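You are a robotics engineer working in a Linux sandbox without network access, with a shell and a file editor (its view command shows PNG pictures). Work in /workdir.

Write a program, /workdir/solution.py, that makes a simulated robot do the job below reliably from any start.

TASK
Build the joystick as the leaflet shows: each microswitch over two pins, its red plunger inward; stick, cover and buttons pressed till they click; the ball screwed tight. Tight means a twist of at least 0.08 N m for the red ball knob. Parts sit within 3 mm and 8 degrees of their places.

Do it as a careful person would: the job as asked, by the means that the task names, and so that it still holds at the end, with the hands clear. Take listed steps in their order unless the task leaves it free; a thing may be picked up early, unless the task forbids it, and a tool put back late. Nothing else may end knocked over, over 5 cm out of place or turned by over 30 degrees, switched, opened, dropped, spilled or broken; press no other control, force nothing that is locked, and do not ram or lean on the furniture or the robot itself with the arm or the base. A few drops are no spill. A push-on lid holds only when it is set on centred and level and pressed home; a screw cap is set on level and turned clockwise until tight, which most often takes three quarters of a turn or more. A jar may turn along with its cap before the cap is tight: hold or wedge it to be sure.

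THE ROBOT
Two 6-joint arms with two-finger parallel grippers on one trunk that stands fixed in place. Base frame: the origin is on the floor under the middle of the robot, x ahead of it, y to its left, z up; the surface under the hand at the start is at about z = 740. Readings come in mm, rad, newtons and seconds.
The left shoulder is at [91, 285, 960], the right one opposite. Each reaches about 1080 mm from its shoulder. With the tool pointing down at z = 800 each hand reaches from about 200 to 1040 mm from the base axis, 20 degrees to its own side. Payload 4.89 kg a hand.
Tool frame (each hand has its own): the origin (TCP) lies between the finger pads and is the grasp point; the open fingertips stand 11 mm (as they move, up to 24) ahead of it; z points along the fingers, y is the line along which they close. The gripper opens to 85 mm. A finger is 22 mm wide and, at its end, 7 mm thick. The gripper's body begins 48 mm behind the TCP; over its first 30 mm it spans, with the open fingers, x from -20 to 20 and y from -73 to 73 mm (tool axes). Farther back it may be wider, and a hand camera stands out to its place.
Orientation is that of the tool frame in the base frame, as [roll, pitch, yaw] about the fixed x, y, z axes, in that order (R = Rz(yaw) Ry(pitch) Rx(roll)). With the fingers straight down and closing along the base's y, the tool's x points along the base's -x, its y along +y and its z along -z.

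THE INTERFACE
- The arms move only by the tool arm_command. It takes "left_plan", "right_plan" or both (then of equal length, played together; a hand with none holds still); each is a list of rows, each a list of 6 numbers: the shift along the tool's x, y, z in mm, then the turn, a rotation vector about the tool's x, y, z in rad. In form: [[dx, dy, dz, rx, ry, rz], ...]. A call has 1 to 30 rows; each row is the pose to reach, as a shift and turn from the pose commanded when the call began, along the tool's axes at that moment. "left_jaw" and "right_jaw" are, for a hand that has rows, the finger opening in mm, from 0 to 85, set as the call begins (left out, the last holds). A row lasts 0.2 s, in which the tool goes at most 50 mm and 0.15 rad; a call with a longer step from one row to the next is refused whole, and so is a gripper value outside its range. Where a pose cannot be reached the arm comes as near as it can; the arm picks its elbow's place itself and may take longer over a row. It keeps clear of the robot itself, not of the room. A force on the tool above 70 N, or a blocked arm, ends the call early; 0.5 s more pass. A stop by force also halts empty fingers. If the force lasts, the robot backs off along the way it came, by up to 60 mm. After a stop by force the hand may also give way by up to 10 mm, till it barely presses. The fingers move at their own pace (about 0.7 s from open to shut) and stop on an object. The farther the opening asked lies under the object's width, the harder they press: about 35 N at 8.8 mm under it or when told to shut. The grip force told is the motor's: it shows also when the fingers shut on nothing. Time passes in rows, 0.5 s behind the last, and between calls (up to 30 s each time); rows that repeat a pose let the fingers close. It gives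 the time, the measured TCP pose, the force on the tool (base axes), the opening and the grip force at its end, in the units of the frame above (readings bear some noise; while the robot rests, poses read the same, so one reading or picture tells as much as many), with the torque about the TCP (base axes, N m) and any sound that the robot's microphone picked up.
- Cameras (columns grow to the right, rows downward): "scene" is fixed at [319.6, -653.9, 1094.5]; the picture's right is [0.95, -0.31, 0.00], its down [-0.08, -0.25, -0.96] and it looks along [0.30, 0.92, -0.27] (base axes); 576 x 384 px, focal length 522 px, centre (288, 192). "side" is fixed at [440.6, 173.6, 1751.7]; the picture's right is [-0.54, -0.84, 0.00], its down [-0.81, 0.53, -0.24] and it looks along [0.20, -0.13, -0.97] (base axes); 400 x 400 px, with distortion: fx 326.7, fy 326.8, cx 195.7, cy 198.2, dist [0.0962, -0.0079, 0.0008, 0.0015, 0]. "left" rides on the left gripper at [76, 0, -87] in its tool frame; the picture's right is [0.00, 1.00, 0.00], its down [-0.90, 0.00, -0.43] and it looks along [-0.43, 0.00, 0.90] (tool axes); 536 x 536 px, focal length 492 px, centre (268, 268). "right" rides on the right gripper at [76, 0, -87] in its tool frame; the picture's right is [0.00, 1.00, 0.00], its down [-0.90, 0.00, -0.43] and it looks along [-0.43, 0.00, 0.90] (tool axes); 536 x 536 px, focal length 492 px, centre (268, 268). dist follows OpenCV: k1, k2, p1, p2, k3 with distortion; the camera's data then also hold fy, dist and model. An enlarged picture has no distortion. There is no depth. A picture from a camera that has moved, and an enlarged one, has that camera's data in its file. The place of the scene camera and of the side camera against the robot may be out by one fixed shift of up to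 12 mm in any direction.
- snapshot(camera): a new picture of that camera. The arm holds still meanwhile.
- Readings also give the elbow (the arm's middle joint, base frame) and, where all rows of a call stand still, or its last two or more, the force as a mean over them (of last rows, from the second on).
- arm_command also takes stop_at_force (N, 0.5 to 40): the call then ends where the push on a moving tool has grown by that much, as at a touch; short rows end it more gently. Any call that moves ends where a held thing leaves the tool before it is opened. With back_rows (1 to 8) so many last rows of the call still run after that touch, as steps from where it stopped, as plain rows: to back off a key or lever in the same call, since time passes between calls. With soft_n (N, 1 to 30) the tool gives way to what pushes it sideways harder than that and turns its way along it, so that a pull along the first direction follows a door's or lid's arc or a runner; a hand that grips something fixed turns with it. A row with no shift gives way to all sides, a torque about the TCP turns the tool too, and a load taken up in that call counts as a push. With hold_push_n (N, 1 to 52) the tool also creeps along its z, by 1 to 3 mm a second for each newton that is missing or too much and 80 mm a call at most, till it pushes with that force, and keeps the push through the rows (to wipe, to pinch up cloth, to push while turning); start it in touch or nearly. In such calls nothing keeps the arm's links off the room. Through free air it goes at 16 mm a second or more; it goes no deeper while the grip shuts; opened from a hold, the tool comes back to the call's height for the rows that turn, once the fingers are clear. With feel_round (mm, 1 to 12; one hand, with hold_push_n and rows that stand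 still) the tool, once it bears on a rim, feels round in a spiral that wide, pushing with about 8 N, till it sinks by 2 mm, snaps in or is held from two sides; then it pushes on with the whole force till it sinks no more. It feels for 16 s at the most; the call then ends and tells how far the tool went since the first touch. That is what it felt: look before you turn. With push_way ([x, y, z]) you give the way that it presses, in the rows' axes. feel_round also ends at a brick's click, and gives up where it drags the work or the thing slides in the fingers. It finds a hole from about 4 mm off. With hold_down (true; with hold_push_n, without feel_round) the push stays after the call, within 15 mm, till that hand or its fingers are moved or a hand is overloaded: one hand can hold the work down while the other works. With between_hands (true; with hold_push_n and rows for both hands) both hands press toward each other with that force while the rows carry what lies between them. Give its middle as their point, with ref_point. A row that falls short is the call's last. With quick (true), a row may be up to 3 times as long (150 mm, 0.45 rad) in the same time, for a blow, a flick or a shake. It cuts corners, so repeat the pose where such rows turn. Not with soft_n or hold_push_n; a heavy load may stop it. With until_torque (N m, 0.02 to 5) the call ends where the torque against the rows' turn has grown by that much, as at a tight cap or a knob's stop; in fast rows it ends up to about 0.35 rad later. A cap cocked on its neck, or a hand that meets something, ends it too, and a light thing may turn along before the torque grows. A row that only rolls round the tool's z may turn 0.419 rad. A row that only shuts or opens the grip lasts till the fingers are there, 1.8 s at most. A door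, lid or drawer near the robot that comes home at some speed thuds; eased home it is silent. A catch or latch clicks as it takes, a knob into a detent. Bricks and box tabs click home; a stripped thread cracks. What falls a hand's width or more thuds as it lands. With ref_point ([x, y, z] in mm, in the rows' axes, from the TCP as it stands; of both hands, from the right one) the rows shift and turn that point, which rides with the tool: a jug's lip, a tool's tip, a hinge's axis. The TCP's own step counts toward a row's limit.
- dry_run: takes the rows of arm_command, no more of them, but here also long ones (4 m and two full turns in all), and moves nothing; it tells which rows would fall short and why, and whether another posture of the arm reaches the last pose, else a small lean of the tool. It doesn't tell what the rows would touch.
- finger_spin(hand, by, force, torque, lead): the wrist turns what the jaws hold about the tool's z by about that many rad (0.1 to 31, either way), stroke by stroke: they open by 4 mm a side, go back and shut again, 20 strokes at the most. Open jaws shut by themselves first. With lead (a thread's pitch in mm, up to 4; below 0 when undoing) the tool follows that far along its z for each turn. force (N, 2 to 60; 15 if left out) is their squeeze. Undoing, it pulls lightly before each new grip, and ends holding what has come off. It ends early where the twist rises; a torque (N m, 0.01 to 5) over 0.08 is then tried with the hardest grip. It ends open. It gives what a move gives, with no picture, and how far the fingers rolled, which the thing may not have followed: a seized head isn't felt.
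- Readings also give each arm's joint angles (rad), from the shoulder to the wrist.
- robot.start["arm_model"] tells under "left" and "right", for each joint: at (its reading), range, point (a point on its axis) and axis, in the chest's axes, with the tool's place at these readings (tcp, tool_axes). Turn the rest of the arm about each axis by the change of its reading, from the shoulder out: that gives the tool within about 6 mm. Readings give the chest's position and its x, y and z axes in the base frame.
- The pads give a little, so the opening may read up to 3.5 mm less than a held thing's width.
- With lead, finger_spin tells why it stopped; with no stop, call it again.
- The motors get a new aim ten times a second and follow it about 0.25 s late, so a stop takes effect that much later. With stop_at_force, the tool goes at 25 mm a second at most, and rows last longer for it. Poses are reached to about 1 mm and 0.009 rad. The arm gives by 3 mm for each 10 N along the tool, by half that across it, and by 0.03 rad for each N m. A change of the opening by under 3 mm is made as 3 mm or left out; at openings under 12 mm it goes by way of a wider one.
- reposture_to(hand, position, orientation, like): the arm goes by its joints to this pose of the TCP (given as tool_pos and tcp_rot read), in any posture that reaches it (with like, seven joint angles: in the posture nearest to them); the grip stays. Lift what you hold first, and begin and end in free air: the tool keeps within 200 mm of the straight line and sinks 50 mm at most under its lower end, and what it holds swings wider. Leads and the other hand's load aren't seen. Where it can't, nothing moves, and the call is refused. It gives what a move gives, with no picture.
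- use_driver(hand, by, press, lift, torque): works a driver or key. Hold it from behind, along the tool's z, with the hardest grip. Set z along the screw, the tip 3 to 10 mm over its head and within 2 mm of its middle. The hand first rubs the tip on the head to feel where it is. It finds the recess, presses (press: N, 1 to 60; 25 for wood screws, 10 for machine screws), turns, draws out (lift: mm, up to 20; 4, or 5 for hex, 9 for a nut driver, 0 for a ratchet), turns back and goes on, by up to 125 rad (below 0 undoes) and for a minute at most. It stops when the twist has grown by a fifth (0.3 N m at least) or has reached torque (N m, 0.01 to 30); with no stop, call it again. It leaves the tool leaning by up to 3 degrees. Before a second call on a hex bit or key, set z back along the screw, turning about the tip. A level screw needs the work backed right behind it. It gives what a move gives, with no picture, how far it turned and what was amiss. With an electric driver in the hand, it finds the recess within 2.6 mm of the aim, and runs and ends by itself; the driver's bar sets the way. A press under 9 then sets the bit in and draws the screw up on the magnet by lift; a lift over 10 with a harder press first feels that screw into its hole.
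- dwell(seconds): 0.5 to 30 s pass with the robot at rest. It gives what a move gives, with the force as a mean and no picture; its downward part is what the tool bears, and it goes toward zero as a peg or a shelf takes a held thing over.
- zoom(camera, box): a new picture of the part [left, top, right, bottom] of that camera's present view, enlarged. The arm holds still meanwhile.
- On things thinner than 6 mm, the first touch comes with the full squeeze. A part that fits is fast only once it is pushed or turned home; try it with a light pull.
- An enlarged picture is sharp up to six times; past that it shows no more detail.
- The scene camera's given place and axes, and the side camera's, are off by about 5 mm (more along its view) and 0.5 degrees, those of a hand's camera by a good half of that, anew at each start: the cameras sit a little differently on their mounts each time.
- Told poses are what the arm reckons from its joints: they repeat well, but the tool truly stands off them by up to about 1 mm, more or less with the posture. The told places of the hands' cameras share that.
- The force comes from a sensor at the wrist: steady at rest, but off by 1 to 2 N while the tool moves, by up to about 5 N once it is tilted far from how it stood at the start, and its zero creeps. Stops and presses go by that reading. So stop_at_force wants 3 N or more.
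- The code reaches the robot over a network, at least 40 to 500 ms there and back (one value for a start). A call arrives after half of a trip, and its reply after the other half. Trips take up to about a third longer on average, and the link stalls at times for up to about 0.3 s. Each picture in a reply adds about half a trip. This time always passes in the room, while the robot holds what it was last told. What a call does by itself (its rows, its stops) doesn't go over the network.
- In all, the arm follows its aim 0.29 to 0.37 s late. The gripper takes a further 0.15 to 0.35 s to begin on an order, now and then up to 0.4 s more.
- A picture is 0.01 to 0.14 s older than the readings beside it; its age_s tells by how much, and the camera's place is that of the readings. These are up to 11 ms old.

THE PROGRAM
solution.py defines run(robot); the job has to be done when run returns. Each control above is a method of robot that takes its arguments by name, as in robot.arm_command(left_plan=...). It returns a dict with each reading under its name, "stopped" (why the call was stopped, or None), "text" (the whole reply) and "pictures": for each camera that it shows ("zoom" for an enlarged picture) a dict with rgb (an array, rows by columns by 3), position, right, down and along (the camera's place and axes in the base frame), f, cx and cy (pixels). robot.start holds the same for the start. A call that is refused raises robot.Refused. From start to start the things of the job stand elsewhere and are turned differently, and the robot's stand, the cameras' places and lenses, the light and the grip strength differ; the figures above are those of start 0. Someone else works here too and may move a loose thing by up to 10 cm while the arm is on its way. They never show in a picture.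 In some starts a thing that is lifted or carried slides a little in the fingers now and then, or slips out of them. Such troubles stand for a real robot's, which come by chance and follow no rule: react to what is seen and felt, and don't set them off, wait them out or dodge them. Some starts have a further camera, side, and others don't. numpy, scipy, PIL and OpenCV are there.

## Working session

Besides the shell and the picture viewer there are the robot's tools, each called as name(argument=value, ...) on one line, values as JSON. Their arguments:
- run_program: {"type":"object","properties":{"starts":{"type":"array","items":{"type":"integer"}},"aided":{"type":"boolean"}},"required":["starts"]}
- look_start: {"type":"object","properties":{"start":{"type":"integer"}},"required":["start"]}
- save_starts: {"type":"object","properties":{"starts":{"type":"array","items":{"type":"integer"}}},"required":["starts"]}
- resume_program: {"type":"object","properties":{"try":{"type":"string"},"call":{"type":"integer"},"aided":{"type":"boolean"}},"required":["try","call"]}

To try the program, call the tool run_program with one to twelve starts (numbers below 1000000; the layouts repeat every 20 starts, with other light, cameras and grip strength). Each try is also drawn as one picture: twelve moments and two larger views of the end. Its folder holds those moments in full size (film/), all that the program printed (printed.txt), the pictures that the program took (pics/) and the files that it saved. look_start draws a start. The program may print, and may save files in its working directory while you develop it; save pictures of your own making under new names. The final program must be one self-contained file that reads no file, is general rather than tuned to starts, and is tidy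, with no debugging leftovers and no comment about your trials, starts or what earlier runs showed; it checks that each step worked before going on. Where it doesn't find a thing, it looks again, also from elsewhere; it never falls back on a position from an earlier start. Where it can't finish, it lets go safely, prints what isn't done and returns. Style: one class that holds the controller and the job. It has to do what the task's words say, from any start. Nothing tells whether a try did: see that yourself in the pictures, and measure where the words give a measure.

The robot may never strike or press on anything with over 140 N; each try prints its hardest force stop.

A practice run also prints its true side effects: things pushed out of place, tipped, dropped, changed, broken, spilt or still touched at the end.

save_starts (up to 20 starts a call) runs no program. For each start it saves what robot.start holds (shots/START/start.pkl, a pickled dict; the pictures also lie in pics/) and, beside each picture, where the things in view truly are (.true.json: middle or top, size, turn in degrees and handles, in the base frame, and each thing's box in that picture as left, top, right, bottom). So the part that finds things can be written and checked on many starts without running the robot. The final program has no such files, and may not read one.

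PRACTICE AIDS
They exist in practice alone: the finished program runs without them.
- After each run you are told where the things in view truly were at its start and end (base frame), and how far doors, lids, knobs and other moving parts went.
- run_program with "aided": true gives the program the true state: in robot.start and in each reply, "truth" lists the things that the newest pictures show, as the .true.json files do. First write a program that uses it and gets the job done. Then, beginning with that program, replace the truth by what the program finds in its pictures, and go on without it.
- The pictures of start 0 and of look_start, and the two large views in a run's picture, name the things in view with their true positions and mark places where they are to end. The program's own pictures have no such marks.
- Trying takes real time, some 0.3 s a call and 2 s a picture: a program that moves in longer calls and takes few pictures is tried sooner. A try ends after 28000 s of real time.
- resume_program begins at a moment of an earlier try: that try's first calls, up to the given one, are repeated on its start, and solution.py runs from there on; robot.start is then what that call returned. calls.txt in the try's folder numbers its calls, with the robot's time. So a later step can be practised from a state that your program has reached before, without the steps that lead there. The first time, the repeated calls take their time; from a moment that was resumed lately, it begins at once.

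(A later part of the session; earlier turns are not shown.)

```bash
cd /workdir; cat src/c_vision.py
```

```text
# ---------------------------------------------------------------- pictures

def make_view(picture, tool, mount, gap, wood):
    """A hand camera's picture with its place, and with a mask of what the fingers hide."""
    view = SimpleNamespace(rgb=picture["rgb"].astype(np.float32), tool=tool, camera=tool @ mount,
                           f=picture["f"], centre=np.array([picture["cx"], picture["cy"]]) - 0.5,
                           gap=gap, wood=wood, slopes={}, colours=None)
    view.brightness = np.sqrt(cv2.GaussianBlur(view.rgb.mean(2), (0, 0), 4) + 10)
    fingers = hand_boxes(gap)[:6] + [[-1.5, -0.7, 0], [1.5, 0.7, 1.5]]
    view.hidden = silhouette(PICTURE, [project(view, carry(tool, box_corners(box)))
                                       for box in fingers])
    return view


def project(view, points):
    local = (points - view.camera[:3, 3]) @ view.camera[:3, :3]
    return local[..., :2] / np.maximum(local[..., 2:], 1) * view.f + view.centre


def sample(image, pixels, outside=0.0):
    return cv2.remap(image, pixels.astype(np.float32), None, cv2.INTER_LINEAR,
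                     borderMode=cv2.BORDER_CONSTANT, borderValue=outside)


def log_colour(rgb):
    """Brightness, red over green and green over blue, as logarithms."""
    red, green, blue = cv2.split(np.log(cv2.GaussianBlur(rgb.astype(np.float32), (0, 0), 0.7) + 8))
    return green, red - green, green - blue


def wood_colour(rgb):
    """The table top's colour, which serves as the camera's white balance."""
    light, red, yellow = log_colour(rgb)
    wood = (red > 0.03) & (red < 0.55) & (yellow > 0.18) & (yellow < 0.7) & (light > 3.8)
    return np.array([np.median(channel[wood]) for channel in (light, red, yellow)])


def colour_maps(view):
    """For each colour that the shapes name, how well every pixel fits it (0 to 1)."""
    def ramp(values, start, end):
        return np.clip((values - start) / (end - start), 0, 1)

    if view.colours is None:
        light, red, yellow = (c - np.float32(w) for c, w in zip(log_colour(view.rgb), view.wood))
        cool = -(0.16 * red + 0.25 * yellow) / 0.088
        wood = ramp(cool, 0.65, 0.4) * ramp(red, 0.2, 0.1) * ramp(yellow, 0.25, 0.13)
        weight = wood * (view.hidden == 0)
        total, count = (cv2.blur(cv2.blur(image, (91, 91)), (91, 91))
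                        for image in (light * weight, weight))
        light = light - total / (count + 0.02)
        blue = ramp(cool, 1.45, 1.8) * ramp(light, -0.9, -0.6)
        grey = ramp(cool, 0.4, 0.7) * ramp(red, 0.06, -0.03) * (1 - blue)
        pure = ramp(red, 0.25, 0.45)
        streaks = cv2.morphologyEx(light, cv2.MORPH_GRADIENT, np.ones((5, 5)))
        view.colours = {
            "table": np.maximum(wood, blue),
            "dark": grey * ramp(light, 0.08, -0.12),
            "light": grey * ramp(light, -0.15, 0.05),
            "white": 0.35 + 0.65 * grey * ramp(light, -0.3, -0.05),
            "red": pure,
            "reddish": np.maximum(pure, ramp(red - 0.64 * yellow, 0.08, 0.2)),
            "warm": ramp(cool, 0.6, 0.2) * ramp(light, -0.8, -0.5),
            "steel": ramp(streaks, 0.1, 0.25),
            "yellow": ramp(yellow, 0.1, 0.22) * ramp(red, 0.25, 0.15) * ramp(light, -0.4, -0.1)}
        for image in view.colours.values():
            image[view.hidden > 0] = 0.4
    return view.colours


def search_colours(view, model, centre, reach, floor=TABLE):
    """The best places for a model near centre, by its colours: a list of (score, pose)."""
    probes = [np.linalg.norm(points, axis=1).max() for _, _, points in model.colours]
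    border = int(max(probes) / model.grid) + 2
    half = int(reach / model.grid) + border
    ticks = np.arange(-half, half + 1) * model.grid
    x, y = np.meshgrid(centre[0] + ticks, centre[1] + ticks)
    layers = [np.max([sample(colour_maps(view)[colour],
                             project(view, np.stack([x, y, np.full_like(x, floor + z)], -1)), 0.4)
                      for z in heights], axis=0) for colour, heights, _ in model.colours]

    size = 2 * int(probes[0] / model.grid) + 3
    likely = cv2.dilate(layers[0], np.ones((size, size), np.uint8)) > 0.6
    likely[:border] = likely[-border:] = likely[:, :border] = likely[:, -border:] = False
    count = max(1, int(model.period * model.radius / model.grid / 2))
    yaws = np.arange(count) * model.period / count
    cell, turn = (a.ravel() for a in np.meshgrid(np.flatnonzero(likely), np.arange(count)))
    score = np.ones(len(cell), np.float32)
    for layer, (_, _, points) in zip(layers, model.colours):
        shifts = np.array([np.round(turned(points, yaw) / model.grid) for yaw in yaws], int)
        match = sum(layer.ravel()[cell + shift[turn]] for shift in (shifts @ [1, len(ticks)]).T)
        match = match / len(points)
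        keep = match > 0.45
        cell, turn, score = cell[keep], turn[keep], (score * match)[keep]

    found = []
    while len(cell) and len(found) < 8:
        best = score.argmax()
        at = x.flat[cell[best]], y.flat[cell[best]]
        found.append((score[best] ** (1 / len(layers)), frame(*at, floor, yaws[turn[best]])))
        keep = np.hypot(x.flat[cell] - at[0], y.flat[cell] - at[1]) > 0.9 * model.radius
        cell, turn, score = cell[keep], turn[keep], score[keep]
    return found


def outline(model, eye):
    """A model's edge samples for a camera at eye, with the contours of its round bodies."""
    edges = model.edges
    facing = ((eye[:2] - edges[:, :2]) * edges[:, [4, 3]] * [1, -1]).sum(1)
    shown = (edges[:, 7] * facing >= 0) | (eye[2] < edges[:, 2])
    shown &= (edges[:, 7] != BELOW) | (eye[2] < 0.6 * np.linalg.norm(eye))
    rows = [edges[shown, :7]]
    for x, y, radius, bottom, top, contrast in model.drums:
        distance = np.hypot(eye[0] - x, eye[1] - y)
        if distance > max(2 * radius, 0.15 * abs(eye[2] - top)):
            levels = np.linspace(bottom, top, int((top - bottom) / 2.5) + 1)
            for side in (-1, 1):
                turn = np.arctan2(eye[1] - y, eye[0] - x) + side * np.arccos(radius / distance)
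                flank = x + radius * np.cos(turn), y + radius * np.sin(turn)
                rows.append([[*flank, z, 0, 0, side, contrast] for z in levels])
    if model.ball:
        height, radius = model.ball
        sight = eye - [0, 0, height]
        ratio = radius / np.linalg.norm(sight)
        axes = Rotation.align_vectors([sight], [[0, 0, 1]])[0]
        ring = rim(radius * np.sqrt(1 - ratio ** 2), radius * ratio, REDDER, count=64)
        rows.append(np.c_[axes.apply(ring[:, :3]) + [0, 0, height], axes.apply(ring[:, 3:6]),
                          ring[:, 6]])
    return np.vstack(rows)


def shadowed(points, eye, planes):
    """Which points a convex solid, given by its planes, hides from the eye."""
    start = points @ planes[:, :3].T + planes[:, 3] + 0.25
    change = (eye - points) @ planes[:, :3].T
    crossing = -start / np.where(np.abs(change) < 1e-9, 1e-9, change)
    enter = np.where(change <= -1e-9, crossing, 0).max(1, initial=0)
    leave = np.where(change > -1e-9, crossing, 1).min(1, initial=1)
    return enter < leave


def visible_edges(view, parts, others=(), held=False, plain=False):
    """Points, directions and contrasts of what a view shows of parts, each a (model, pose)."""
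    eye = view.camera[:3, 3]
    rows = []
    for model, pose in parts:
        local = outline(model, carry(inverse(pose), eye))
        rows.append(np.c_[carry(pose, local[:, :3]), local[:, 3:6] @ pose[:3, :3].T, local[:, 6]])
    rows = np.vstack(rows)
    pixels = project(view, rows[:, :3])
    shown = (np.abs(pixels - PICTURE / 2) < PICTURE / 2 - 4).all(1)
    free = sample(view.hidden, pixels[None])[0] == 0
    if held:
        in_tool = carry(inverse(view.tool), rows[:, :3])
        free |= np.abs(in_tool[:, 1]) < view.gap / 2 - 0.7
    rows = rows[shown & free]
    for model, pose in [*parts, *others]:
        for solid in model.solids:
            rows = rows[~shadowed(rows[:, :3], eye, solid.planes @ inverse(pose))]
    return rows[:, :3], rows[:, 3:6], CONTRASTS[rows[:, 6].astype(int)] * (not (held or plain))


def outward(view, points, directions):
    """The pixels of edge points and the normals there that point out of the part."""
    pixels = project(view, points)
    tangent = project(view, points + 0.1 * directions) - pixels
    tangent /= np.linalg.norm(tangent, axis=-1, keepdims=True) + 1e-9
    return pixels, tangent[..., ::-1] * [-1, 1]


def edge_strength(view, blur, pixels, normals, contrasts):
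    """The height of the colour step across pixels, in the sense that contrasts asks for."""
    if blur not in view.slopes:
        smooth = cv2.GaussianBlur(view.rgb, (0, 0), blur)
        view.slopes[blur] = [cv2.Sobel(smooth, -1, *order, scale=np.hypot(blur, 0.8) / 3.2)
                             for order in ((1, 0), (0, 1))]
    normals = normals.astype(np.float32)
    step = sum(sample(slope, pixels) * normals[..., [axis]]
               for axis, slope in enumerate(view.slopes[blur]))
    return np.where(contrasts.any(-1), np.maximum(0, -(step * contrasts).sum(-1)),
                    np.sqrt((step ** 2).mean(-1)))


def edge_match(view, motions, points, directions, contrasts, blur):
    """For each motion of some edges, how plainly the view shows them there (0 to 1)."""
    few = slice(None, None, len(points) // 150 + 1)
    pixels, normals = outward(view, carry(motions, points[few]),
                              directions[few] @ motions[:, :3, :3].transpose(0, 2, 1))
    strength = edge_strength(view, blur, pixels, normals, contrasts[few])
    strength /= sample(view.brightness, pixels, 10.0)
    return (strength / (strength + 2)).mean(1)


def edge_offsets(view, pixels, normals, contrasts, reach):
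    """How far along its normal each expected edge is truly seen; NaN where it is not."""
    ticks = np.arange(-round(2 * reach) - 1, round(2 * reach) + 2) / 2
    line = pixels[:, None] + ticks[:, None] * normals[:, None]
    strength = np.mean([edge_strength(view, 0.8, line + shift * normals[:, None, ::-1] * [1, -1],
                                      normals[:, None], contrasts[:, None])
                        for shift in (-1.2, 0, 1.2)], axis=0)
    strength /= sample(view.brightness, pixels[:, None], 10.0)
    before, middle, after = strength[:, :-2], strength[:, 1:-1], strength[:, 2:]
    peaks = (middle >= before) & (middle > after) & (middle > 0.55)
    rank = peaks * middle / (middle + 2) * np.exp(-(ticks[1:-1] / reach) ** 2)
    best = np.arange(len(pixels)), rank.argmax(1)
    bend = np.minimum(before[best] - 2 * middle[best] + after[best], -1e-6)
    offsets = ticks[1:-1][best[1]] + np.clip((before[best] - after[best]) / bend, -1, 1) / 4
    return np.where(peaks[best], offsets, np.nan)


def fit_edges(view, parts, pivot, spread, others=(), held=False, plain=False):
    """Moves parts as one body onto their edges in the view.

    spread holds the likely error of each shift and turn about the frame pivot. Returns the
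    motion, and the share of the expected edges that the view then bears out.
    """
    def motion(steps):
        return pivot @ from_steps(steps) @ inverse(pivot)

    def edges_at(steps):
        moved = [(model, motion(steps) @ pose) for model, pose in parts]
        return visible_edges(view, moved, others, held, plain)

    spread = np.asarray(spread, float) + 1e-6
    steps = np.zeros(6)
    points, directions, contrasts = edges_at(steps)
    if len(points) < 20:
        return np.eye(4), 0.0
    scale = view.f / np.linalg.norm(points.mean(0) - view.camera[:3, 3])
    lever = np.linalg.norm(points - pivot[:3, 3], axis=1).mean()
    doubt = scale * max(spread[:3].max(), lever * spread[3:].max())

    # Random trials, drawn ever closer round the best ones, bring the edges within reach.
    random = np.random.default_rng(0)
    trials = np.r_[[steps], random.normal(size=(1200, 6)) * spread]
    for width in (0.3, 0.15, 0.07, 0.04):
        blur = float(np.clip(round(width * doubt / 2), 1, 5))
        score = edge_match(view, motion(trials), points, directions, contrasts, blur)
        score -= 0.002 * ((trials / spread) ** 2).sum(1)
        best = trials[np.argsort(-score)[:12]]
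        trials = np.r_[best, np.repeat(best, 30, 0) + random.normal(size=(360, 6)) * spread * width]
    steps = best[0]

    tolerance = max(1.0, 0.2 * scale)
    for reach in tolerance * np.array([3.5, 3, 2.5, 2, 2, 1.5, 1.5]):
        points, directions, contrasts = edges_at(steps)
        if len(points) < 20:
            return np.eye(4), 0.0
        pixels, normals = outward(view, points, directions)
        offsets = edge_offsets(view, pixels, normals, contrasts, reach)
        back = carry(inverse(motion(steps)), points)
        slopes = np.array([((project(view, carry(motion(steps + 1e-2 * d), back)) - pixels)
                            * normals).sum(1) * 1e2 for d in np.diag(spread)]).T
        weight = np.nan_to_num(1 / (1 + (3 * offsets / reach) ** 2)) * 7 / np.sqrt(len(points))
        weight /= 0.3 * tolerance
        change = np.linalg.lstsq(np.r_[slopes * weight[:, None], np.eye(6)],
                                 np.r_[np.nan_to_num(offsets) * weight, -steps / spread],
                                 rcond=None)[0]
        steps = steps + change * spread
    return motion(steps), float(np.mean(np.abs(offsets) < tolerance))


def fit_standing(view, kind, pose, shift=2.0, turn=0.06, others=()):
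    """The pose of an upright part that is expected near pose, and the edges' support for it."""
    model = SHAPES[kind]
    spread = [shift, shift, 0.5, 0, 0, turn if model.period else 0]
    motion, support = fit_edges(view, [(model, pose)], pose, spread, others)
    return motion @ pose, support


def spot_things(view, kinds, centre, reach):
    """Upright things of these kinds that the view shows near centre."""
    things = []
    for kind in kinds:
        for score, pose in search_colours(view, SHAPES[kind], centre, reach):
            if score > 0.62:
                support = 0.7
                if kind != "pack":
                    turn = 0.4 if kind == "stick" else 0.08
                    pose, support = fit_standing(view, kind, pose, 2.0, turn)
                things.append(SimpleNamespace(kind=kind, pose=pose, quality=score * support))
    return things


def covers(thing, other):
    """Whether the middle of other lies on the ground that thing takes up."""
    extent = np.abs(SHAPES[thing.kind].skin[:, :2]).max(0) + 5
    return (np.abs(carry(inverse(thing.pose), other.pose[:3, 3])[:2]) < extent).all()


def best_things(sightings, counts, least):
    """The surest sightings that do not overlap, at most counts[kind] of each kind."""
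    things = []
    for new in sorted(sightings, key=lambda thing: -thing.quality):
        room = sum(thing.kind == new.kind for thing in things) < counts[new.kind]
        if room and new.quality > least and not any(covers(a, new) or covers(new, a) for a in things):
            things.append(new)
    return things


# ---------------------------------------------------------------- parts that lie anyhow

def evidence(view, kind, known):
    """For each pixel, how far it speaks for (above 0) or against a stray part of this kind."""
    tint, colours = SHAPES[kind].tint, colour_maps(view)
    weight, usual = np.ones_like(colours["table"]), colours["table"].copy()
    for model, pose in known:
        mask = silhouette(PICTURE, [project(view, carry(pose, s.corners)) for s in model.solids])
        mask = cv2.dilate(mask, np.ones((3, 3))) > 0
        weight[mask] = 0 if model.tint == tint else 0.25 if kind in SHINY else 1
        usual[mask] = colours[model.tint][mask]
    match = np.maximum(1 - usual, colours["steel"]) + SHINY[kind] if kind in SHINY else colours[tint]
    return (match - 0.5) * weight * (view.hidden == 0)


def silhouette(size, clouds):
    """A mask of the convex hulls of these clouds of pixels."""
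    mask = np.zeros((size, size), np.uint8)
    for pixels in clouds:
        hull = cv2.convexHull((16 * pixels.clip(-2e4, 2e4)).astype(np.int32))
        cv2.fillConvexPoly(mask, hull, 1, shift=4)
    return mask


def colour_score(view, layer, model, poses):
    """For each pose, how much of the evidence in layer the model's silhouette takes in."""
    scale = len(layer) / PICTURE
    clouds = [(project(view, carry(poses, s.corners)) + 0.5) * scale - 0.5 for s in model.solids]
    masks = (silhouette(len(layer), pixels) for pixels in zip(*clouds))
    gain = np.array([cv2.mean(layer, mask)[0] * cv2.countNonZero(mask) for mask in masks])
    distance = np.linalg.norm((poses @ model.middle)[:, :3, 3] - view.camera[:3, 3], axis=1)
    return gain / (0.5 * model.area * (scale * view.f / distance) ** 2)


def detail_score(view, model, poses, blur, known):
    """For poses close to the first one, how well the view shows the model's edges and marks."""
    points, directions, contrasts = visible_edges(view, [(model, poses[0])], known, plain=True)
    score = np.zeros(len(poses))
    if len(points):
        shown = edge_match(view, poses @ inverse(poses[0]), points, directions, contrasts, blur)
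        score += (shown - 0.15) * len(points) / len(outline(model, np.array([50, 0, 200])))
    for colour, marks in model.marks:
        score += 0.1 * sample(colour_maps(view)[colour], project(view, carry(poses, marks))).sum(1)
    return score


def spot_strays(view, kind, known, places):
    """The likeliest of a grid of places to hold a stray part of this kind: (score, place)."""
    model = SHAPES[kind]
    size = np.sqrt(model.area) / (places[0, 1, 0] - places[0, 0, 0])
    places = places + [0, 0, min(model.height / 2, model.radius)]
    image = sample(evidence(view, kind, known), project(view, places))
    blob = cv2.GaussianBlur(image, (0, 0), 0.3 * size)
    alike, shown = (cv2.blur(np.float32(mask), (round(4 * size),) * 2)
                    for mask in (image > 0, image != 0))
    score = blob - np.maximum(0, alike / (shown + 0.01) - 0.2)
    peaks = (score > 0.08) & (blob == cv2.dilate(blob, np.ones((round(size),) * 2)))
    return list(zip(score[peaks], places[peaks]))


def fit_stray(views, kind, place, known, thorough):
    """The pose of a part that lies anyhow near a place, from several views, and its support.

    A crowd of random poses is improved and thinned out, by their colours and details.
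    """
    model, middle = SHAPES[kind], SHAPES[kind].middle
    random = np.random.default_rng(0)
    layers = [cv2.resize(evidence(view, kind, known), None, fx=0.25, fy=0.25,
                         interpolation=cv2.INTER_AREA) for view in views]
    known = [(other, pose) for other, pose in known
             if apart(pose, frame(*place)) < other.radius + model.radius + 50]
    flat = kind in ("plate", "cover")
    turn = min(0.35, 9 / max(model.radius, model.height / 2))

    def score(poses, blur):
        skin = carry(poses, model.skin[::len(model.skin) // 60 + 1])
        total = -0.04 * np.maximum(overlap(skin, [] if flat else known) - 1, 0)
        for view, layer in zip(views, layers):
            total += colour_score(view, layer, model, poses) / len(views) / (1 + thorough)
            if blur:
                total += detail_score(view, model, poses, blur, known) / len(views)
        return total

    def improve(pose, widths, details):
        for width in widths:
            steps = random.normal(size=(24, 6)) * width * [5, 5, 5, turn, turn, turn]
            steps *= (random.random((24, 6)) < 0.6) * (np.arange(24) > 0)[:, None]
            trials = pose @ middle @ from_steps(steps) @ inverse(middle)
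            scores = score(trials, details * float(np.clip(round(8 * width), 1, 5)))
            pose = trials[scores.argmax()]
        return scores.max(), pose

    def thin_out(poses, widths, keep, details=True):
        results = sorted((improve(pose, widths, details) for pose in poses), key=lambda r: -r[0])
        return np.array([pose for _, pose in results[:keep]])

    def scatter(spots, keep):
        angles = random.uniform(-1, 1, (len(spots), 3)) * ([0.3, 0.3, np.pi] if flat else np.pi)
        turns = Rotation.from_euler("xyz", angles).as_rotvec()
        poses = from_steps(np.c_[spots, turns]) @ inverse(middle)
        return poses[np.argsort(-score(poses, 0))[:keep]]

    spots = [*place[:2], TABLE] + random.uniform([-40, -40, 3], [40, 40, 85], (100, 200, 3))
    weight = sum(sample(cv2.blur(layer, (7, 7)), project(view, spots) / 4)
                 for view, layer in zip(views, layers))
    spots = spots.reshape(-1, 3)[np.argsort(-weight.ravel())]
    if thorough:
        poses = thin_out(scatter(spots[:3000].repeat(5, 0), 300), (1, 0.7, 0.5), 100)
        poses = thin_out(poses, (0.7, 0.5, 0.4, 0.3), 30)
    else:
        poses = thin_out(scatter(spots[:800].repeat(4, 0), 40), (1, 0.8, 0.6, 0.5, 0.4), 10, False)
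        poses = thin_out(poses, (0.5, 0.3, 0.3, 0.2), 6, False)
    spots = (poses @ middle)[:3, :3, 3].repeat(600, 0)
    poses = thin_out([*poses, *scatter(spots, 24)], (0.6, 0.4, 0.3, 0.3), 8)
    poses = thin_out(poses, (0.4, 0.3, 0.2, 0.2), 2)
    # Turned over, a part may cast much the same silhouettes.
    flips = from_steps(np.c_[np.zeros((4, 3)), np.pi * np.eye(4, 3)])[2 * flat:]
    poses = np.vstack(poses[:, None] @ middle @ flips @ inverse(middle))
    poses = thin_out(poses, (0.5, 0.3, 0.2, 0.2, 0.15, 0.1), 3)
    pose = thin_out(poses, (0.2, 0.15, 0.1, 0.1, 0.07, 0.05, 0.04), 1)[0]
    spread = [0.5, 0.5, 0.5, 0.02, 0.02, 0.02]
    return pose, np.mean([fit_edges(view, [(model, pose)], pose, spread, known, plain=True)[1]
                          for view in views])
```

```bash
cd /workdir; cat src/d_job.py; sed -n 1,330p src/e_class.py
```

```text
# ---------------------------------------------------------------- the job's figures

HALVES = (0.0, np.pi)
ROUND = np.arange(24) * np.pi / 12


def part(width, tip, seats, lead_in, x=0.0, y=0.0, turns=ROUND, clicks=False):
    """How a kind of part is held and built in.

    The fingers close over width round the point (x, y), their tips at the height tip, turned
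    by one of turns. seats are its places on the base. It may first touch lead_in above its seat.
    """
    grips = [frame(x, y, tip + fingertip(width), turn) @ FINGERS_DOWN for turn in turns]
    return SimpleNamespace(width=width, tip=tip, grips=grips, seats=seats, lead_in=lead_in,
                           clicks=clicks)


def clasps(width, z, turns=ROUND / 2, x=0.0, y=0.0, roll=0.0):
    """Lines along which the fingers may close on a part: the width, and a frame whose y it is."""
    return [(width, frame(x, y, z, turn, roll=roll)) for turn in turns]


def rest(tilt, rank, slack, turns=ROUND):
    """A way for a part to lie, tilted by so many degrees; the lower its rank, the better.

    The part settles that way if it is let go up to slack degrees off it.
    """
    ups = np.array([frame(yaw=turn, pitch=np.radians(tilt))[:3, 2] for turn in turns])
    return ups, rank, np.radians(slack)


KIT = {
    "switch": part(18.4, 1.8, [frame(yaw=yaw) @ frame(-6, -21, DECK) for yaw in QUARTERS], 8,
                   x=6.0, y=1.2, turns=HALVES),
    "stick": part(10.0, 40.0, [frame(z=13.5)], 7.5, clicks=True),
    "plate": part(40.0, 2.0, [frame(z=31.3)], 11.7, turns=HALVES),
    "cover": part(44.0, 38.5, [frame(z=11.5)], 10, turns=QUARTERS, clicks=True),
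    "button": part(27.6, 20.0, [frame(*at, 29.5) for at in FIRE], 18, clicks=True),
    "washer": part(18.0, 3.5, [frame(z=59.5)], 20),
    "ball": part(34.0, 8.5, [frame(z=79)], 10.5),
}
CLASPS = {
    "switch": (clasps(16, 5.2, [0], -8) + clasps(16, 3.2, [0], -8) + clasps(18.4, 5.2, [0], 6, 1.2)
               + clasps(35, 5.2, [np.pi / 2], -3.5) + clasps(10.3, 5.2, [0], -7, roll=np.pi / 2)
               + clasps(10.3, 5.2, [0], 7, roll=np.pi / 2)),
    "stick": clasps(10, 34) + clasps(10, 50) + clasps(20, 14, QUARTERS[:2]),
    "plate": clasps(40, 4, [0], -32) + clasps(40, 4, [0]) + clasps(40, 4, [0], 32),
    "cover": clasps(44, 42),
    "button": clasps(22.8, 7) + clasps(27.6, 21.5) + clasps(29, 14.5, [0], roll=np.pi / 2),
    "washer": clasps(18, 7) + clasps(38, 1),
    "ball": clasps(34, 18.5) + clasps(34, 18.5, ROUND, roll=0.6),
}
RESTS = {
    "switch": [rest(0, 0, 35), rest(90, 1, 18, [np.pi / 2]), rest(90, 1, 10, [np.pi]),
               rest(180, 2, 35)],
    "stick": [rest(0, 0, 4), rest(97, 1, 30)],
    "plate": [rest(0, 0, 25)],
    "cover": [rest(0, 0, 20)],
    "button": [rest(0, 0, 20), rest(81, 1, 25), rest(180, 2, 15)],
    "washer": [rest(0, 0, 78), rest(180, 2, 25)],
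    "ball": [rest(0, 0, 15), rest(65, 1, 15), rest(90, 1.3, 20), rest(140, 2, 40)],
}
HOPELESS = 200
BYSTANDERS = Counter(["base", "holder", "pack"])
# Where the left camera surveys the table (x, y, distance); the right one mirrors it.
SURVEY = [(620, 200, 520), (470, 130, 400), (740, 130, 400), (480, 330, 400), (740, 330, 400)]
TRAVEL = TABLE + 130
TIGHT = 0.2
PARKED = (450, 480, 1000)
WRIST = (0, 0, -260)


def mid_yaw(hand, pose):
    """The tool's heading at this place when the wrist is in the middle of its range."""
    wrist = carry(pose, WRIST)
    ahead, inward = wrist[0] - 60, 420 - SIDE[hand] * wrist[1]
    offset = np.arcsin(min(1.0, 133.5 / np.hypot(ahead, inward)))
    return -SIDE[hand] * (np.arctan2(inward, ahead) - offset)


def wrist_turn(hand, pose):
    return wrap(heading(pose) - mid_yaw(hand, pose))


def wrist_cost(hand, pose):
    turn = abs(wrist_turn(hand, pose))
    return turn ** 2 + 100 * (turn > 2.9)


def reach_cost(hand, pose):
    """How awkward a pose is for a hand: by its wrist, its reach and where its camera stands."""
    x, y, _ = carry(pose, WRIST)
    stretch = np.hypot(x - 60, y - 420 * SIDE[hand])
    return (wrist_cost(hand, pose) + 0.3 * heading(pose) ** 2 + max(0, stretch - 780) / 10
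            + max(0, 300 - stretch) / 10 + max(0, -SIDE[hand] * y) / 20)


def path(hand, start, goal, step):
    """Poses on the straight way to goal, turning the way round that the wrist allows."""
    turn = (wrist_turn(hand, goal) + mid_yaw(hand, goal)
            - wrist_turn(hand, start) - mid_yaw(hand, start))
    shift = goal[:3, 3] - start[:3, 3]
    tilt = to_steps(inverse(start) @ frame(yaw=-turn) @ goal) * [0, 0, 0, 1, 1, 1]
    count = int(max(np.linalg.norm(shift) / step, (abs(turn) + np.linalg.norm(tilt)) / 0.14)) + 1
    poses = []
    for share in np.arange(1, count + 1) / count:
        pose = frame(yaw=turn * share) @ start @ from_steps(tilt * share)
        pose[:3, 3] = start[:3, 3] + shift * share
        poses.append(pose)
    return poses


def at_height(pose, z):
    return raised(pose, z - pose[2, 3])


def like_seats(kind, seat):
    """The turns of a seat that are all the same for this kind of part."""
    period = SHAPES[kind].period or np.pi / 12
    return [seat @ frame(yaw=yaw) for yaw in np.arange(0, 2 * np.pi - 1e-6, period)]


def stands(thing):
    """Whether a loose part stands upright on the table."""
    middle = SHAPES[thing.kind].middle
    return (lean(thing.pose) < (0.8 if thing.kind == "ball" else 0.1)
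            and abs((thing.pose @ middle - middle)[2, 3] - TABLE) < 3)


def depth_in_hand(kind, hold, gap):
    """How far the hand has to draw back until its fingers are clear of a part."""
    return fingertip(gap) - carry(hold, SHAPES[kind].skin)[:, 2].min()


def plan_release(kind, holds, gap):
    """How best to set down a part, for each of its poses in the hand.

    Returns the costs, the tool's pitches and the TCP's heights over the table.
    """
    pitches = np.radians(np.arange(-30, 73, 2))
    ups = np.c_[np.sin(pitches), 0 * pitches, -np.cos(pitches)]
    part_low = (carry(holds, SHAPES[kind].hull) @ ups.T).min(1)
    hand_low = (box_corners(*hand_boxes(gap)) @ ups.T).min(0) - 2
    drop = np.maximum(0, part_low - hand_low)
    costs = []
    for directions, rank, slack in RESTS[kind]:
        fall = np.arccos((ups @ holds[:, :3, :3] @ directions.T).max(2).clip(-1, 1)) / slack
        costs.append(30 * rank + 4 * fall ** 2 + HOPELESS * ((fall > 1) | (drop > 20 * slack)))
    cost = np.min(costs, axis=0) + 0.5 * drop + pitches ** 2
    best = np.arange(len(holds)), cost.argmin(1)
    return cost[best], pitches[best[1]], -np.minimum(part_low, hand_low)[best]


def rank_grips(thing, others):
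    """Grips on a part that lies anyhow, as (cost, width, grip); the best for righting it first."""
    ways = np.array([frame(pitch=pitch) @ frame(aside, 0, depth, flip) for flip in HALVES
                     for pitch in np.radians(np.arange(0, 360, 5))
                     for aside in (-7, 0, 7) for depth in (2.5, 5, 9)])
    shallow = np.tile([0.2 * abs(aside) + 0.3 * (9 - depth)
                       for aside in (-7, 0, 7) for depth in (2.5, 5, 9)], len(ways) // 9)
    ranked = []
    for width, clasp in CLASPS[thing.kind]:
        grips = clasp @ ways @ frame(z=-fingertip(width))
        tools = thing.pose @ grips
        tilt = np.arccos(np.clip(-tools[:, 2, 2], -1, 1))
        fit = np.flatnonzero((tilt < 0.8) & (np.abs(tools[:, 2, 1]) < 0.7))
        hand = box_corners(*hand_boxes(width), *hand_boxes(width + 6)) + [0, 0, 1.5]
        fit = fit[overlap(carry(tools[fit], hand), others) == 0]
        if len(fit):
            cost = plan_release(thing.kind, inverse(grips[fit]), width)[0] + shallow[fit]
            cost += 3 * tilt[fit] ** 2 + 10 * tools[fit, 2, 1] ** 2
            ranked += [(c, width, grip) for c, grip in zip(cost, grips[fit]) if c < HOPELESS]
    return sorted(ranked, key=lambda option: option[0])


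class JoystickBuilder:
    """Drives both arms and builds the joystick. A step that goes wrong raises RuntimeError."""

    def __init__(self, robot):
        self.robot = robot
        self.reading = dict(robot.start)
        self.aim = {hand: self.tool(hand) for hand in SIDE}
        self.mount, self.wood = {}, {}
        for hand in SIDE:
            picture = robot.start["pictures"][hand]
            camera = np.eye(4)
            camera[:3] = np.array([picture[k] for k in ("right", "down", "along", "position")]).T
            self.mount[hand] = inverse(self.tool(hand)) @ from_steps(to_steps(camera))
        self.hand = "right"
        self.base = None
        self.loose = []
        self.built = []
        self.held = None
        self.ground = None
        self.far_end = None
        self.upset_at = None
        self.fastened = False

    # ------------------------------------------------------------ moving

    def call(self, control, **arguments):
        reply = getattr(self.robot, control)(**arguments)
        self.reading.update(reply)
        self.fastened |= any(f"heard: {sound}" in reply["text"] for sound in ("snap", "click"))
        return reply

    def tool(self, hand=None):
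        hand = hand or self.hand
        return frame(*self.reading[hand + "_tool_pos"], *self.reading[hand + "_tcp_rot"][::-1])

    def gap(self):
        return self.reading[self.hand + "_finger_gap"]

    def force(self, hand=None):
        return np.array(self.reading[(hand or self.hand) + "_wrist_force"])

    def follow(self, paths, jaw=None, **options):
        """Leads each hand in paths through its poses. Returns whether they got to the end."""
        count = max(len(poses) for poses in paths.values())
        for first in range(0, count, 30):
            rows = range(first, min(count, first + 30))
            for hand, poses in paths.items():
                poses = [poses[min(row, len(poses) - 1)] for row in rows]
                options[hand + "_plan"] = [to_steps(inverse(self.aim[hand]) @ pose).tolist()
                                           for pose in poses]
                if jaw is not None:
                    options[hand + "_jaw"] = float(np.clip(jaw, 0, 85))
                self.aim[hand] = poses[-1]
            stopped = self.call("arm_command", **options)["stopped"]
            for hand in paths:
                error = np.linalg.norm((self.tool(hand) - self.aim[hand])[:3, 3])
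                if stopped or error > 2.5 + 0.6 * np.linalg.norm(self.force(hand)):
                    self.aim[hand] = self.tool(hand)
            if stopped:
                return False
        return True

    def move(self, goal, step=40.0, rest=0, **options):
        poses = path(self.hand, self.aim[self.hand], goal, step)
        return self.follow({self.hand: poses + [goal] * rest}, **options)

    def set_jaw(self, opening):
        self.follow({self.hand: [self.aim[self.hand]]}, jaw=opening)

    def rise(self, z=TRAVEL, **options):
        if self.aim[self.hand][2, 3] < z - 1:
            self.move(at_height(self.aim[self.hand], z), **options)

    def travel(self, goal, **options):
        """Moves through free air: up to the goal's height first, if that is higher."""
        self.rise(min(goal[2, 3], TRAVEL))
        if not self.move(goal, rest=2, **options):
            raise self.upset("the arm was stopped on its way")

    def use(self, hand):
        """Makes this the working hand, and parks the other one."""
        self.rise()
        self.hand = other = "left" if hand == "right" else "right"
        parked = frame(*(np.array(PARKED) * [1, SIDE[other], 1])) @ FINGERS_DOWN
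        if apart(self.aim[other], parked) > 20:
            self.travel(parked)
        self.hand = hand

    def line_up(self, goal, tolerance):
        """Moves level until the readings show the tool right over goal."""
        aim = self.aim[self.hand]
        offset = to_steps(inverse(aim) @ at_height(goal, aim[2, 3]))
        if np.linalg.norm(offset[:3]) > 1.5 or np.linalg.norm(offset[3:]) > 0.004:
            self.move(at_height(goal, aim[2, 3]), 20, rest=1)
        for _ in range(3):
            error = (goal - self.tool())[:3, 3] * [1, 1, 0]
            if np.linalg.norm(error) < tolerance:
                break
            self.move(frame(*error * 0.8) @ self.aim[self.hand], rest=1)

    def lower(self, z, step=2.0, force=6.0):
        """Goes straight down to the height z, or until it touches. Returns what is left."""
        start = self.aim[self.hand]
        if not self.move(at_height(start, z), step, stop_at_force=force):
            self.aim[self.hand] = at_height(start, self.tool()[2, 3])
        return self.tool()[2, 3] - z

    # ------------------------------------------------------------ looking

    def look(self, around=None, size=0.0):
        """A view from the working hand; enlarged to size mm round a point, if one is given."""
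        hand = self.hand
        if around is None:
            picture = self.call("snapshot", camera=hand)["pictures"][hand]
            self.wood.setdefault(hand, wood_colour(picture["rgb"]))
        else:
            whole = self.robot.start["pictures"][hand]
            point = carry(inverse(self.tool() @ self.mount[hand]), around)
            half = np.clip(whole["f"] * size / 2 / point[2], 45, PICTURE / 2)
            middle = np.clip(point[:2] / point[2] * whole["f"] + PICTURE / 2, half, PICTURE - half)
            box = [int(round(v)) for v in (*(middle - half), *(middle + half))]
            picture = self.call("zoom", camera=hand, box=box)["pictures"]["zoom"]
        return make_view(picture, self.tool(), self.mount[hand], self.gap(), self.wood[hand])

    def assembly(self, base=None):
        base = self.base if base is None else base
        return [(SHAPES[kind], base @ seat) for kind, seat in [("base", np.eye(4)), *self.built]]

    def known(self, but=None):
        """All that stands on the table, each as a (model, pose)."""
        return self.assembly() + [(SHAPES[t.kind], t.pose) for t in self.loose if t is not but]

    def obstacles(self, but=None):
        return np.vstack([carry(pose, model.skin) for model, pose in self.known(but)])

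    def free_seats(self, kind):
        taken = [seat for built, seat in self.built if built == kind]
        return [seat for seat in KIT[kind].seats if all(apart(seat, used) > 5 for used in taken)]

    def missing(self, things):
        """The parts that are neither built in nor among these things."""
        wanted = Counter({kind: len(self.free_seats(kind)) for kind in KIT})
        return wanted - Counter(thing.kind for thing in things)

    def spot_base(self, view, centre, reach):
        """Sightings of the base with all that is built onto it."""
        top, seat = next((step for step in self.built if step[0] == "cover"), ("base", np.eye(4)))
        found = search_colours(view, SHAPES[top], centre, reach, TABLE + seat[2, 3])
        guesses = [pose @ inverse(seat) for score, pose in found if score > 0.62]
        sightings = []
        for guess in guesses + [self.base] * (self.base is not None):
            motion, support = fit_edges(view, self.assembly(guess), guess, [2, 2, 0.5, 0, 0, 0.08])
            if support > 0.45:
                pose = at_height(motion @ guess, TABLE)
                sightings.append(SimpleNamespace(kind="base", pose=pose, quality=1 + support))
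        return sightings

    def unmoved(self, thing):
        """Whether a thing that looks upright is known to have stood just there."""
        return any(old.kind == thing.kind and apart(old.pose, thing.pose) < 6 and stands(old)
                   for old in self.loose)

    def survey(self, wary):
        """Finds the base and the upright things, from more places as long as some are missing.

        If wary, it leaves out parts that have moved, as they may only seem to be upright.
        """
        counts = self.missing([]) + BYSTANDERS
        kinds = [kind for kind in counts if kind != "base"]
        self.rise()
        sightings, views = [], []
        for x, y, distance in SURVEY:
            paths = {}
            for hand in SIDE:
                pose = frame(pitch=0.26) @ FINGERS_DOWN
                eye = carry(pose @ self.mount[hand], [0, 0, distance])
                pose = frame(*([x, SIDE[hand] * y, TABLE] - eye)) @ pose
                paths[hand] = path(hand, self.aim[hand], pose, 40) + [pose] * 2
            self.follow(paths, jaw=85)
            for self.hand in SIDE:
                views.append(self.look())
                area = (x, SIDE[self.hand] * y), 0.6 * distance
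                sightings += self.spot_base(views[-1], *area)
                sightings += [thing for thing in spot_things(views[-1], kinds, *area)
                              if not wary or thing.kind in BYSTANDERS or self.unmoved(thing)]
            things = best_things(sightings, counts, 0.5)
            if not self.missing(things) and any(thing.kind == "base" for thing in things):
                break
        else:
            if self.base is not None:
                sightings.append(SimpleNamespace(kind="base", pose=self.base, quality=1.0))
            things = best_things(sightings, counts, 0.35)
        bases = [thing.pose for thing in things if thing.kind == "base"]
        if not bases:
            raise RuntimeError("the base is not to be seen")
        self.base = bases[0]
        self.loose = [thing for thing in things if thing.kind != "base"]
        if self.ground is None:
            self.ground = cv2.convexHull(np.float32([thing.pose[:2, 3] for thing in things]))
            self.far_end = max(self.base[0, 3] + 180, self.ground[..., 0].max() + 30)
        return views

    def locate_base(self, view, spread=2.0, others=()):
        """Brings the place of the base up to date from a view. Returns whether it was seen."""
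        motion, support = fit_edges(view, self.assembly(), self.base,
                                    [spread, spread, 0.4, 0, 0, spread / 70], others)
        if support > 0.5:
            self.base = motion @ self.base
        return support > 0.5

    def look_round(self, place, size, offset):
        """Enlarged views of a place from three sides."""
        over = frame(min(place[0], self.far_end - 20), place[1], TABLE + 150)
        for turn in (-1.5, 0.0, 1.5):
            yaw = mid_yaw(self.hand, over) + turn
            self.travel(over @ frame(yaw=yaw) @ FINGERS_DOWN @ frame(offset), jaw=85)
            yield self.look(place, size)

    def calibrate(self, hand):
        """Finds how the camera sits on the hand, from views of the base at three headings."""
        self.use(hand)
        tools, seen = [], []
        for view in self.look_round(carry(self.base, [0, 0, DECK]), 200, -15):
            motion, _ = fit_edges(view, self.assembly(), self.base, [4, 4, 4, 0, 0, 0.02])
            pose = motion @ self.base
            motion, support = fit_edges(view, [(SHAPES["base"], pose)], pose,
                                        [1, 1, 2, 0.01, 0.01, 0.01])
            if support < 0.6:
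                raise RuntimeError("the base is not where it was")
            tools.append(view.tool)
            seen.append(inverse(view.camera) @ motion @ pose)

        def solution(steps):
            base = self.base @ frame(steps[6], steps[7], 0, steps[8])
            return self.mount[hand] @ from_steps(steps[:6]), at_height(base, TABLE)

        def errors(steps):
            mount, base = solution(steps)
            misfits = [to_steps(inverse(base) @ tool @ mount @ pose) for tool, pose in zip(tools, seen)]
            return np.r_[(np.array(misfits) / [.25, .25, .35, .003, .003, .0015]).ravel(),
                         steps[:6] / [3, 3, 7, .005, .005, .005]]

        fit = least_squares(errors, np.zeros(9))
        if np.abs(fit.fun).max() > 4:
            raise RuntimeError("the views of the base do not agree")
        self.mount[hand], self.base = solution(fit.x)

    def examine(self, kind, place):
        """Whether a part of this kind lies near a place, in whatever way; if so, notes how."""
        model = SHAPES[kind]
        self.use("left" if place[1] > 0 else "right")
        views = list(self.look_round(place, max(2 * model.radius, model.height) + 70, 40))
        for thorough in (False, True):
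            pose, support = fit_stray(views, kind, place, self.known(), thorough)
            if support > 0.6:
                break
        if support < 0.52:
            return False
        thing = SimpleNamespace(kind=kind, pose=pose)
        if stands(thing):
            thing.pose = frame(*(pose @ model.middle)[:2, 3], TABLE, heading(pose))
        elif self.fastened or not (KIT[kind].clicks or kind == "ball"):
            for seat in (same for free in self.free_seats(kind) for same in like_seats(kind, free)):
                error = to_steps(inverse(self.base @ seat) @ pose)
                if np.linalg.norm(error[:3]) < 2 and np.linalg.norm(error[3:]) < 0.15:
                    self.built.append((kind, seat))
                    return True
        self.loose.append(thing)
        return True

    def doubt(self, place):
        """What speaks against a stray part at this place."""
        spot = SimpleNamespace(pose=frame(*place))
        way = 0 if self.upset_at is None else np.linalg.norm((place - self.upset_at)[:2])
        return (min(0.2, way / 1000) + 0.1 * (place[0] > self.far_end)
                + 0.2 * any(covers(thing, spot) for thing in self.loose))

    def find_strays(self, views):
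        """Examines the places where the views show the colour of a missing part."""
        x, y = np.meshgrid(np.arange(280, self.far_end + 90, 2.0), np.arange(-600, 600, 2.0))
        places = np.stack([x, y, np.full_like(x, TABLE)], -1)
        on_base = (np.abs(carry(inverse(self.base), places)[..., :2]) < [70, 60]).all(-1)
        places[on_base, 2] += DECK if self.free_seats("cover") else 47.5
        for kind in self.missing(self.loose):
            spots = [] if self.upset_at is None else [(0.15, self.upset_at)]
            for view in views:
                spots += spot_strays(view, kind, self.known(), places)
            tried = []
            for _, place in sorted(spots, key=lambda spot: self.doubt(spot[1]) - spot[0]):
                fresh = all(np.linalg.norm((place - old)[:2]) > 28 for old in tried)
                if fresh and len(tried) < 6 and self.missing(self.loose)[kind]:
                    self.examine(kind, place)
                    tried.append(place)

    # ------------------------------------------------------------ picking up, putting down

    def upset(self, what):
        """The error for a mishap at the hand, after which parts may lie anyhow."""
        self.upset_at = np.r_[self.tool()[:2, 3], TABLE + 20]
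        return RuntimeError(what)

    def choose_seat(self, hand, kind, grip):
        """The free seat that suits the wrist best for a part held this way: (cost, seat)."""
        options = []
        for free in self.free_seats(kind):
            for seat in like_seats(kind, free):
                options.append((wrist_cost(hand, self.base @ seat @ grip), seat))
        return min(options, key=lambda option: option[0])

    def plan_pick(self, thing):
        """The hand and grip for an upright part that leave most room and need least turning."""
        spec, points = KIT[thing.kind], self.obstacles(but=thing)
        plans = []
        for grip in spec.grips:
            tool = thing.pose @ grip
            room = clearance(hand_boxes(spec.width + 12), tool, points)
            for hand in SIDE:
                cost = (2 * max(0, 12 - room) + HOPELESS * (room < 2.5) + reach_cost(hand, tool)
                        + self.choose_seat(hand, thing.kind, grip)[0] + 2 * (hand != self.hand))
                plans.append(SimpleNamespace(thing=thing, hand=hand, grip=grip, room=room, cost=cost))
        return min(plans, key=lambda plan: plan.cost)

    def plan_shift(self, thing):
        """The hand and grip with which a part that lies anyhow is best moved, if there are any."""
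        points, skin = self.obstacles(but=thing), SHAPES[thing.kind].skin
        points = points[np.linalg.norm(points - thing.pose[:3, 3], axis=1) < 200]
        # The leaflet may stand anywhere beyond the kit, leaning back.
        across, up = patch(400, 260, 20, thing.pose[1, 3], 130).T
```

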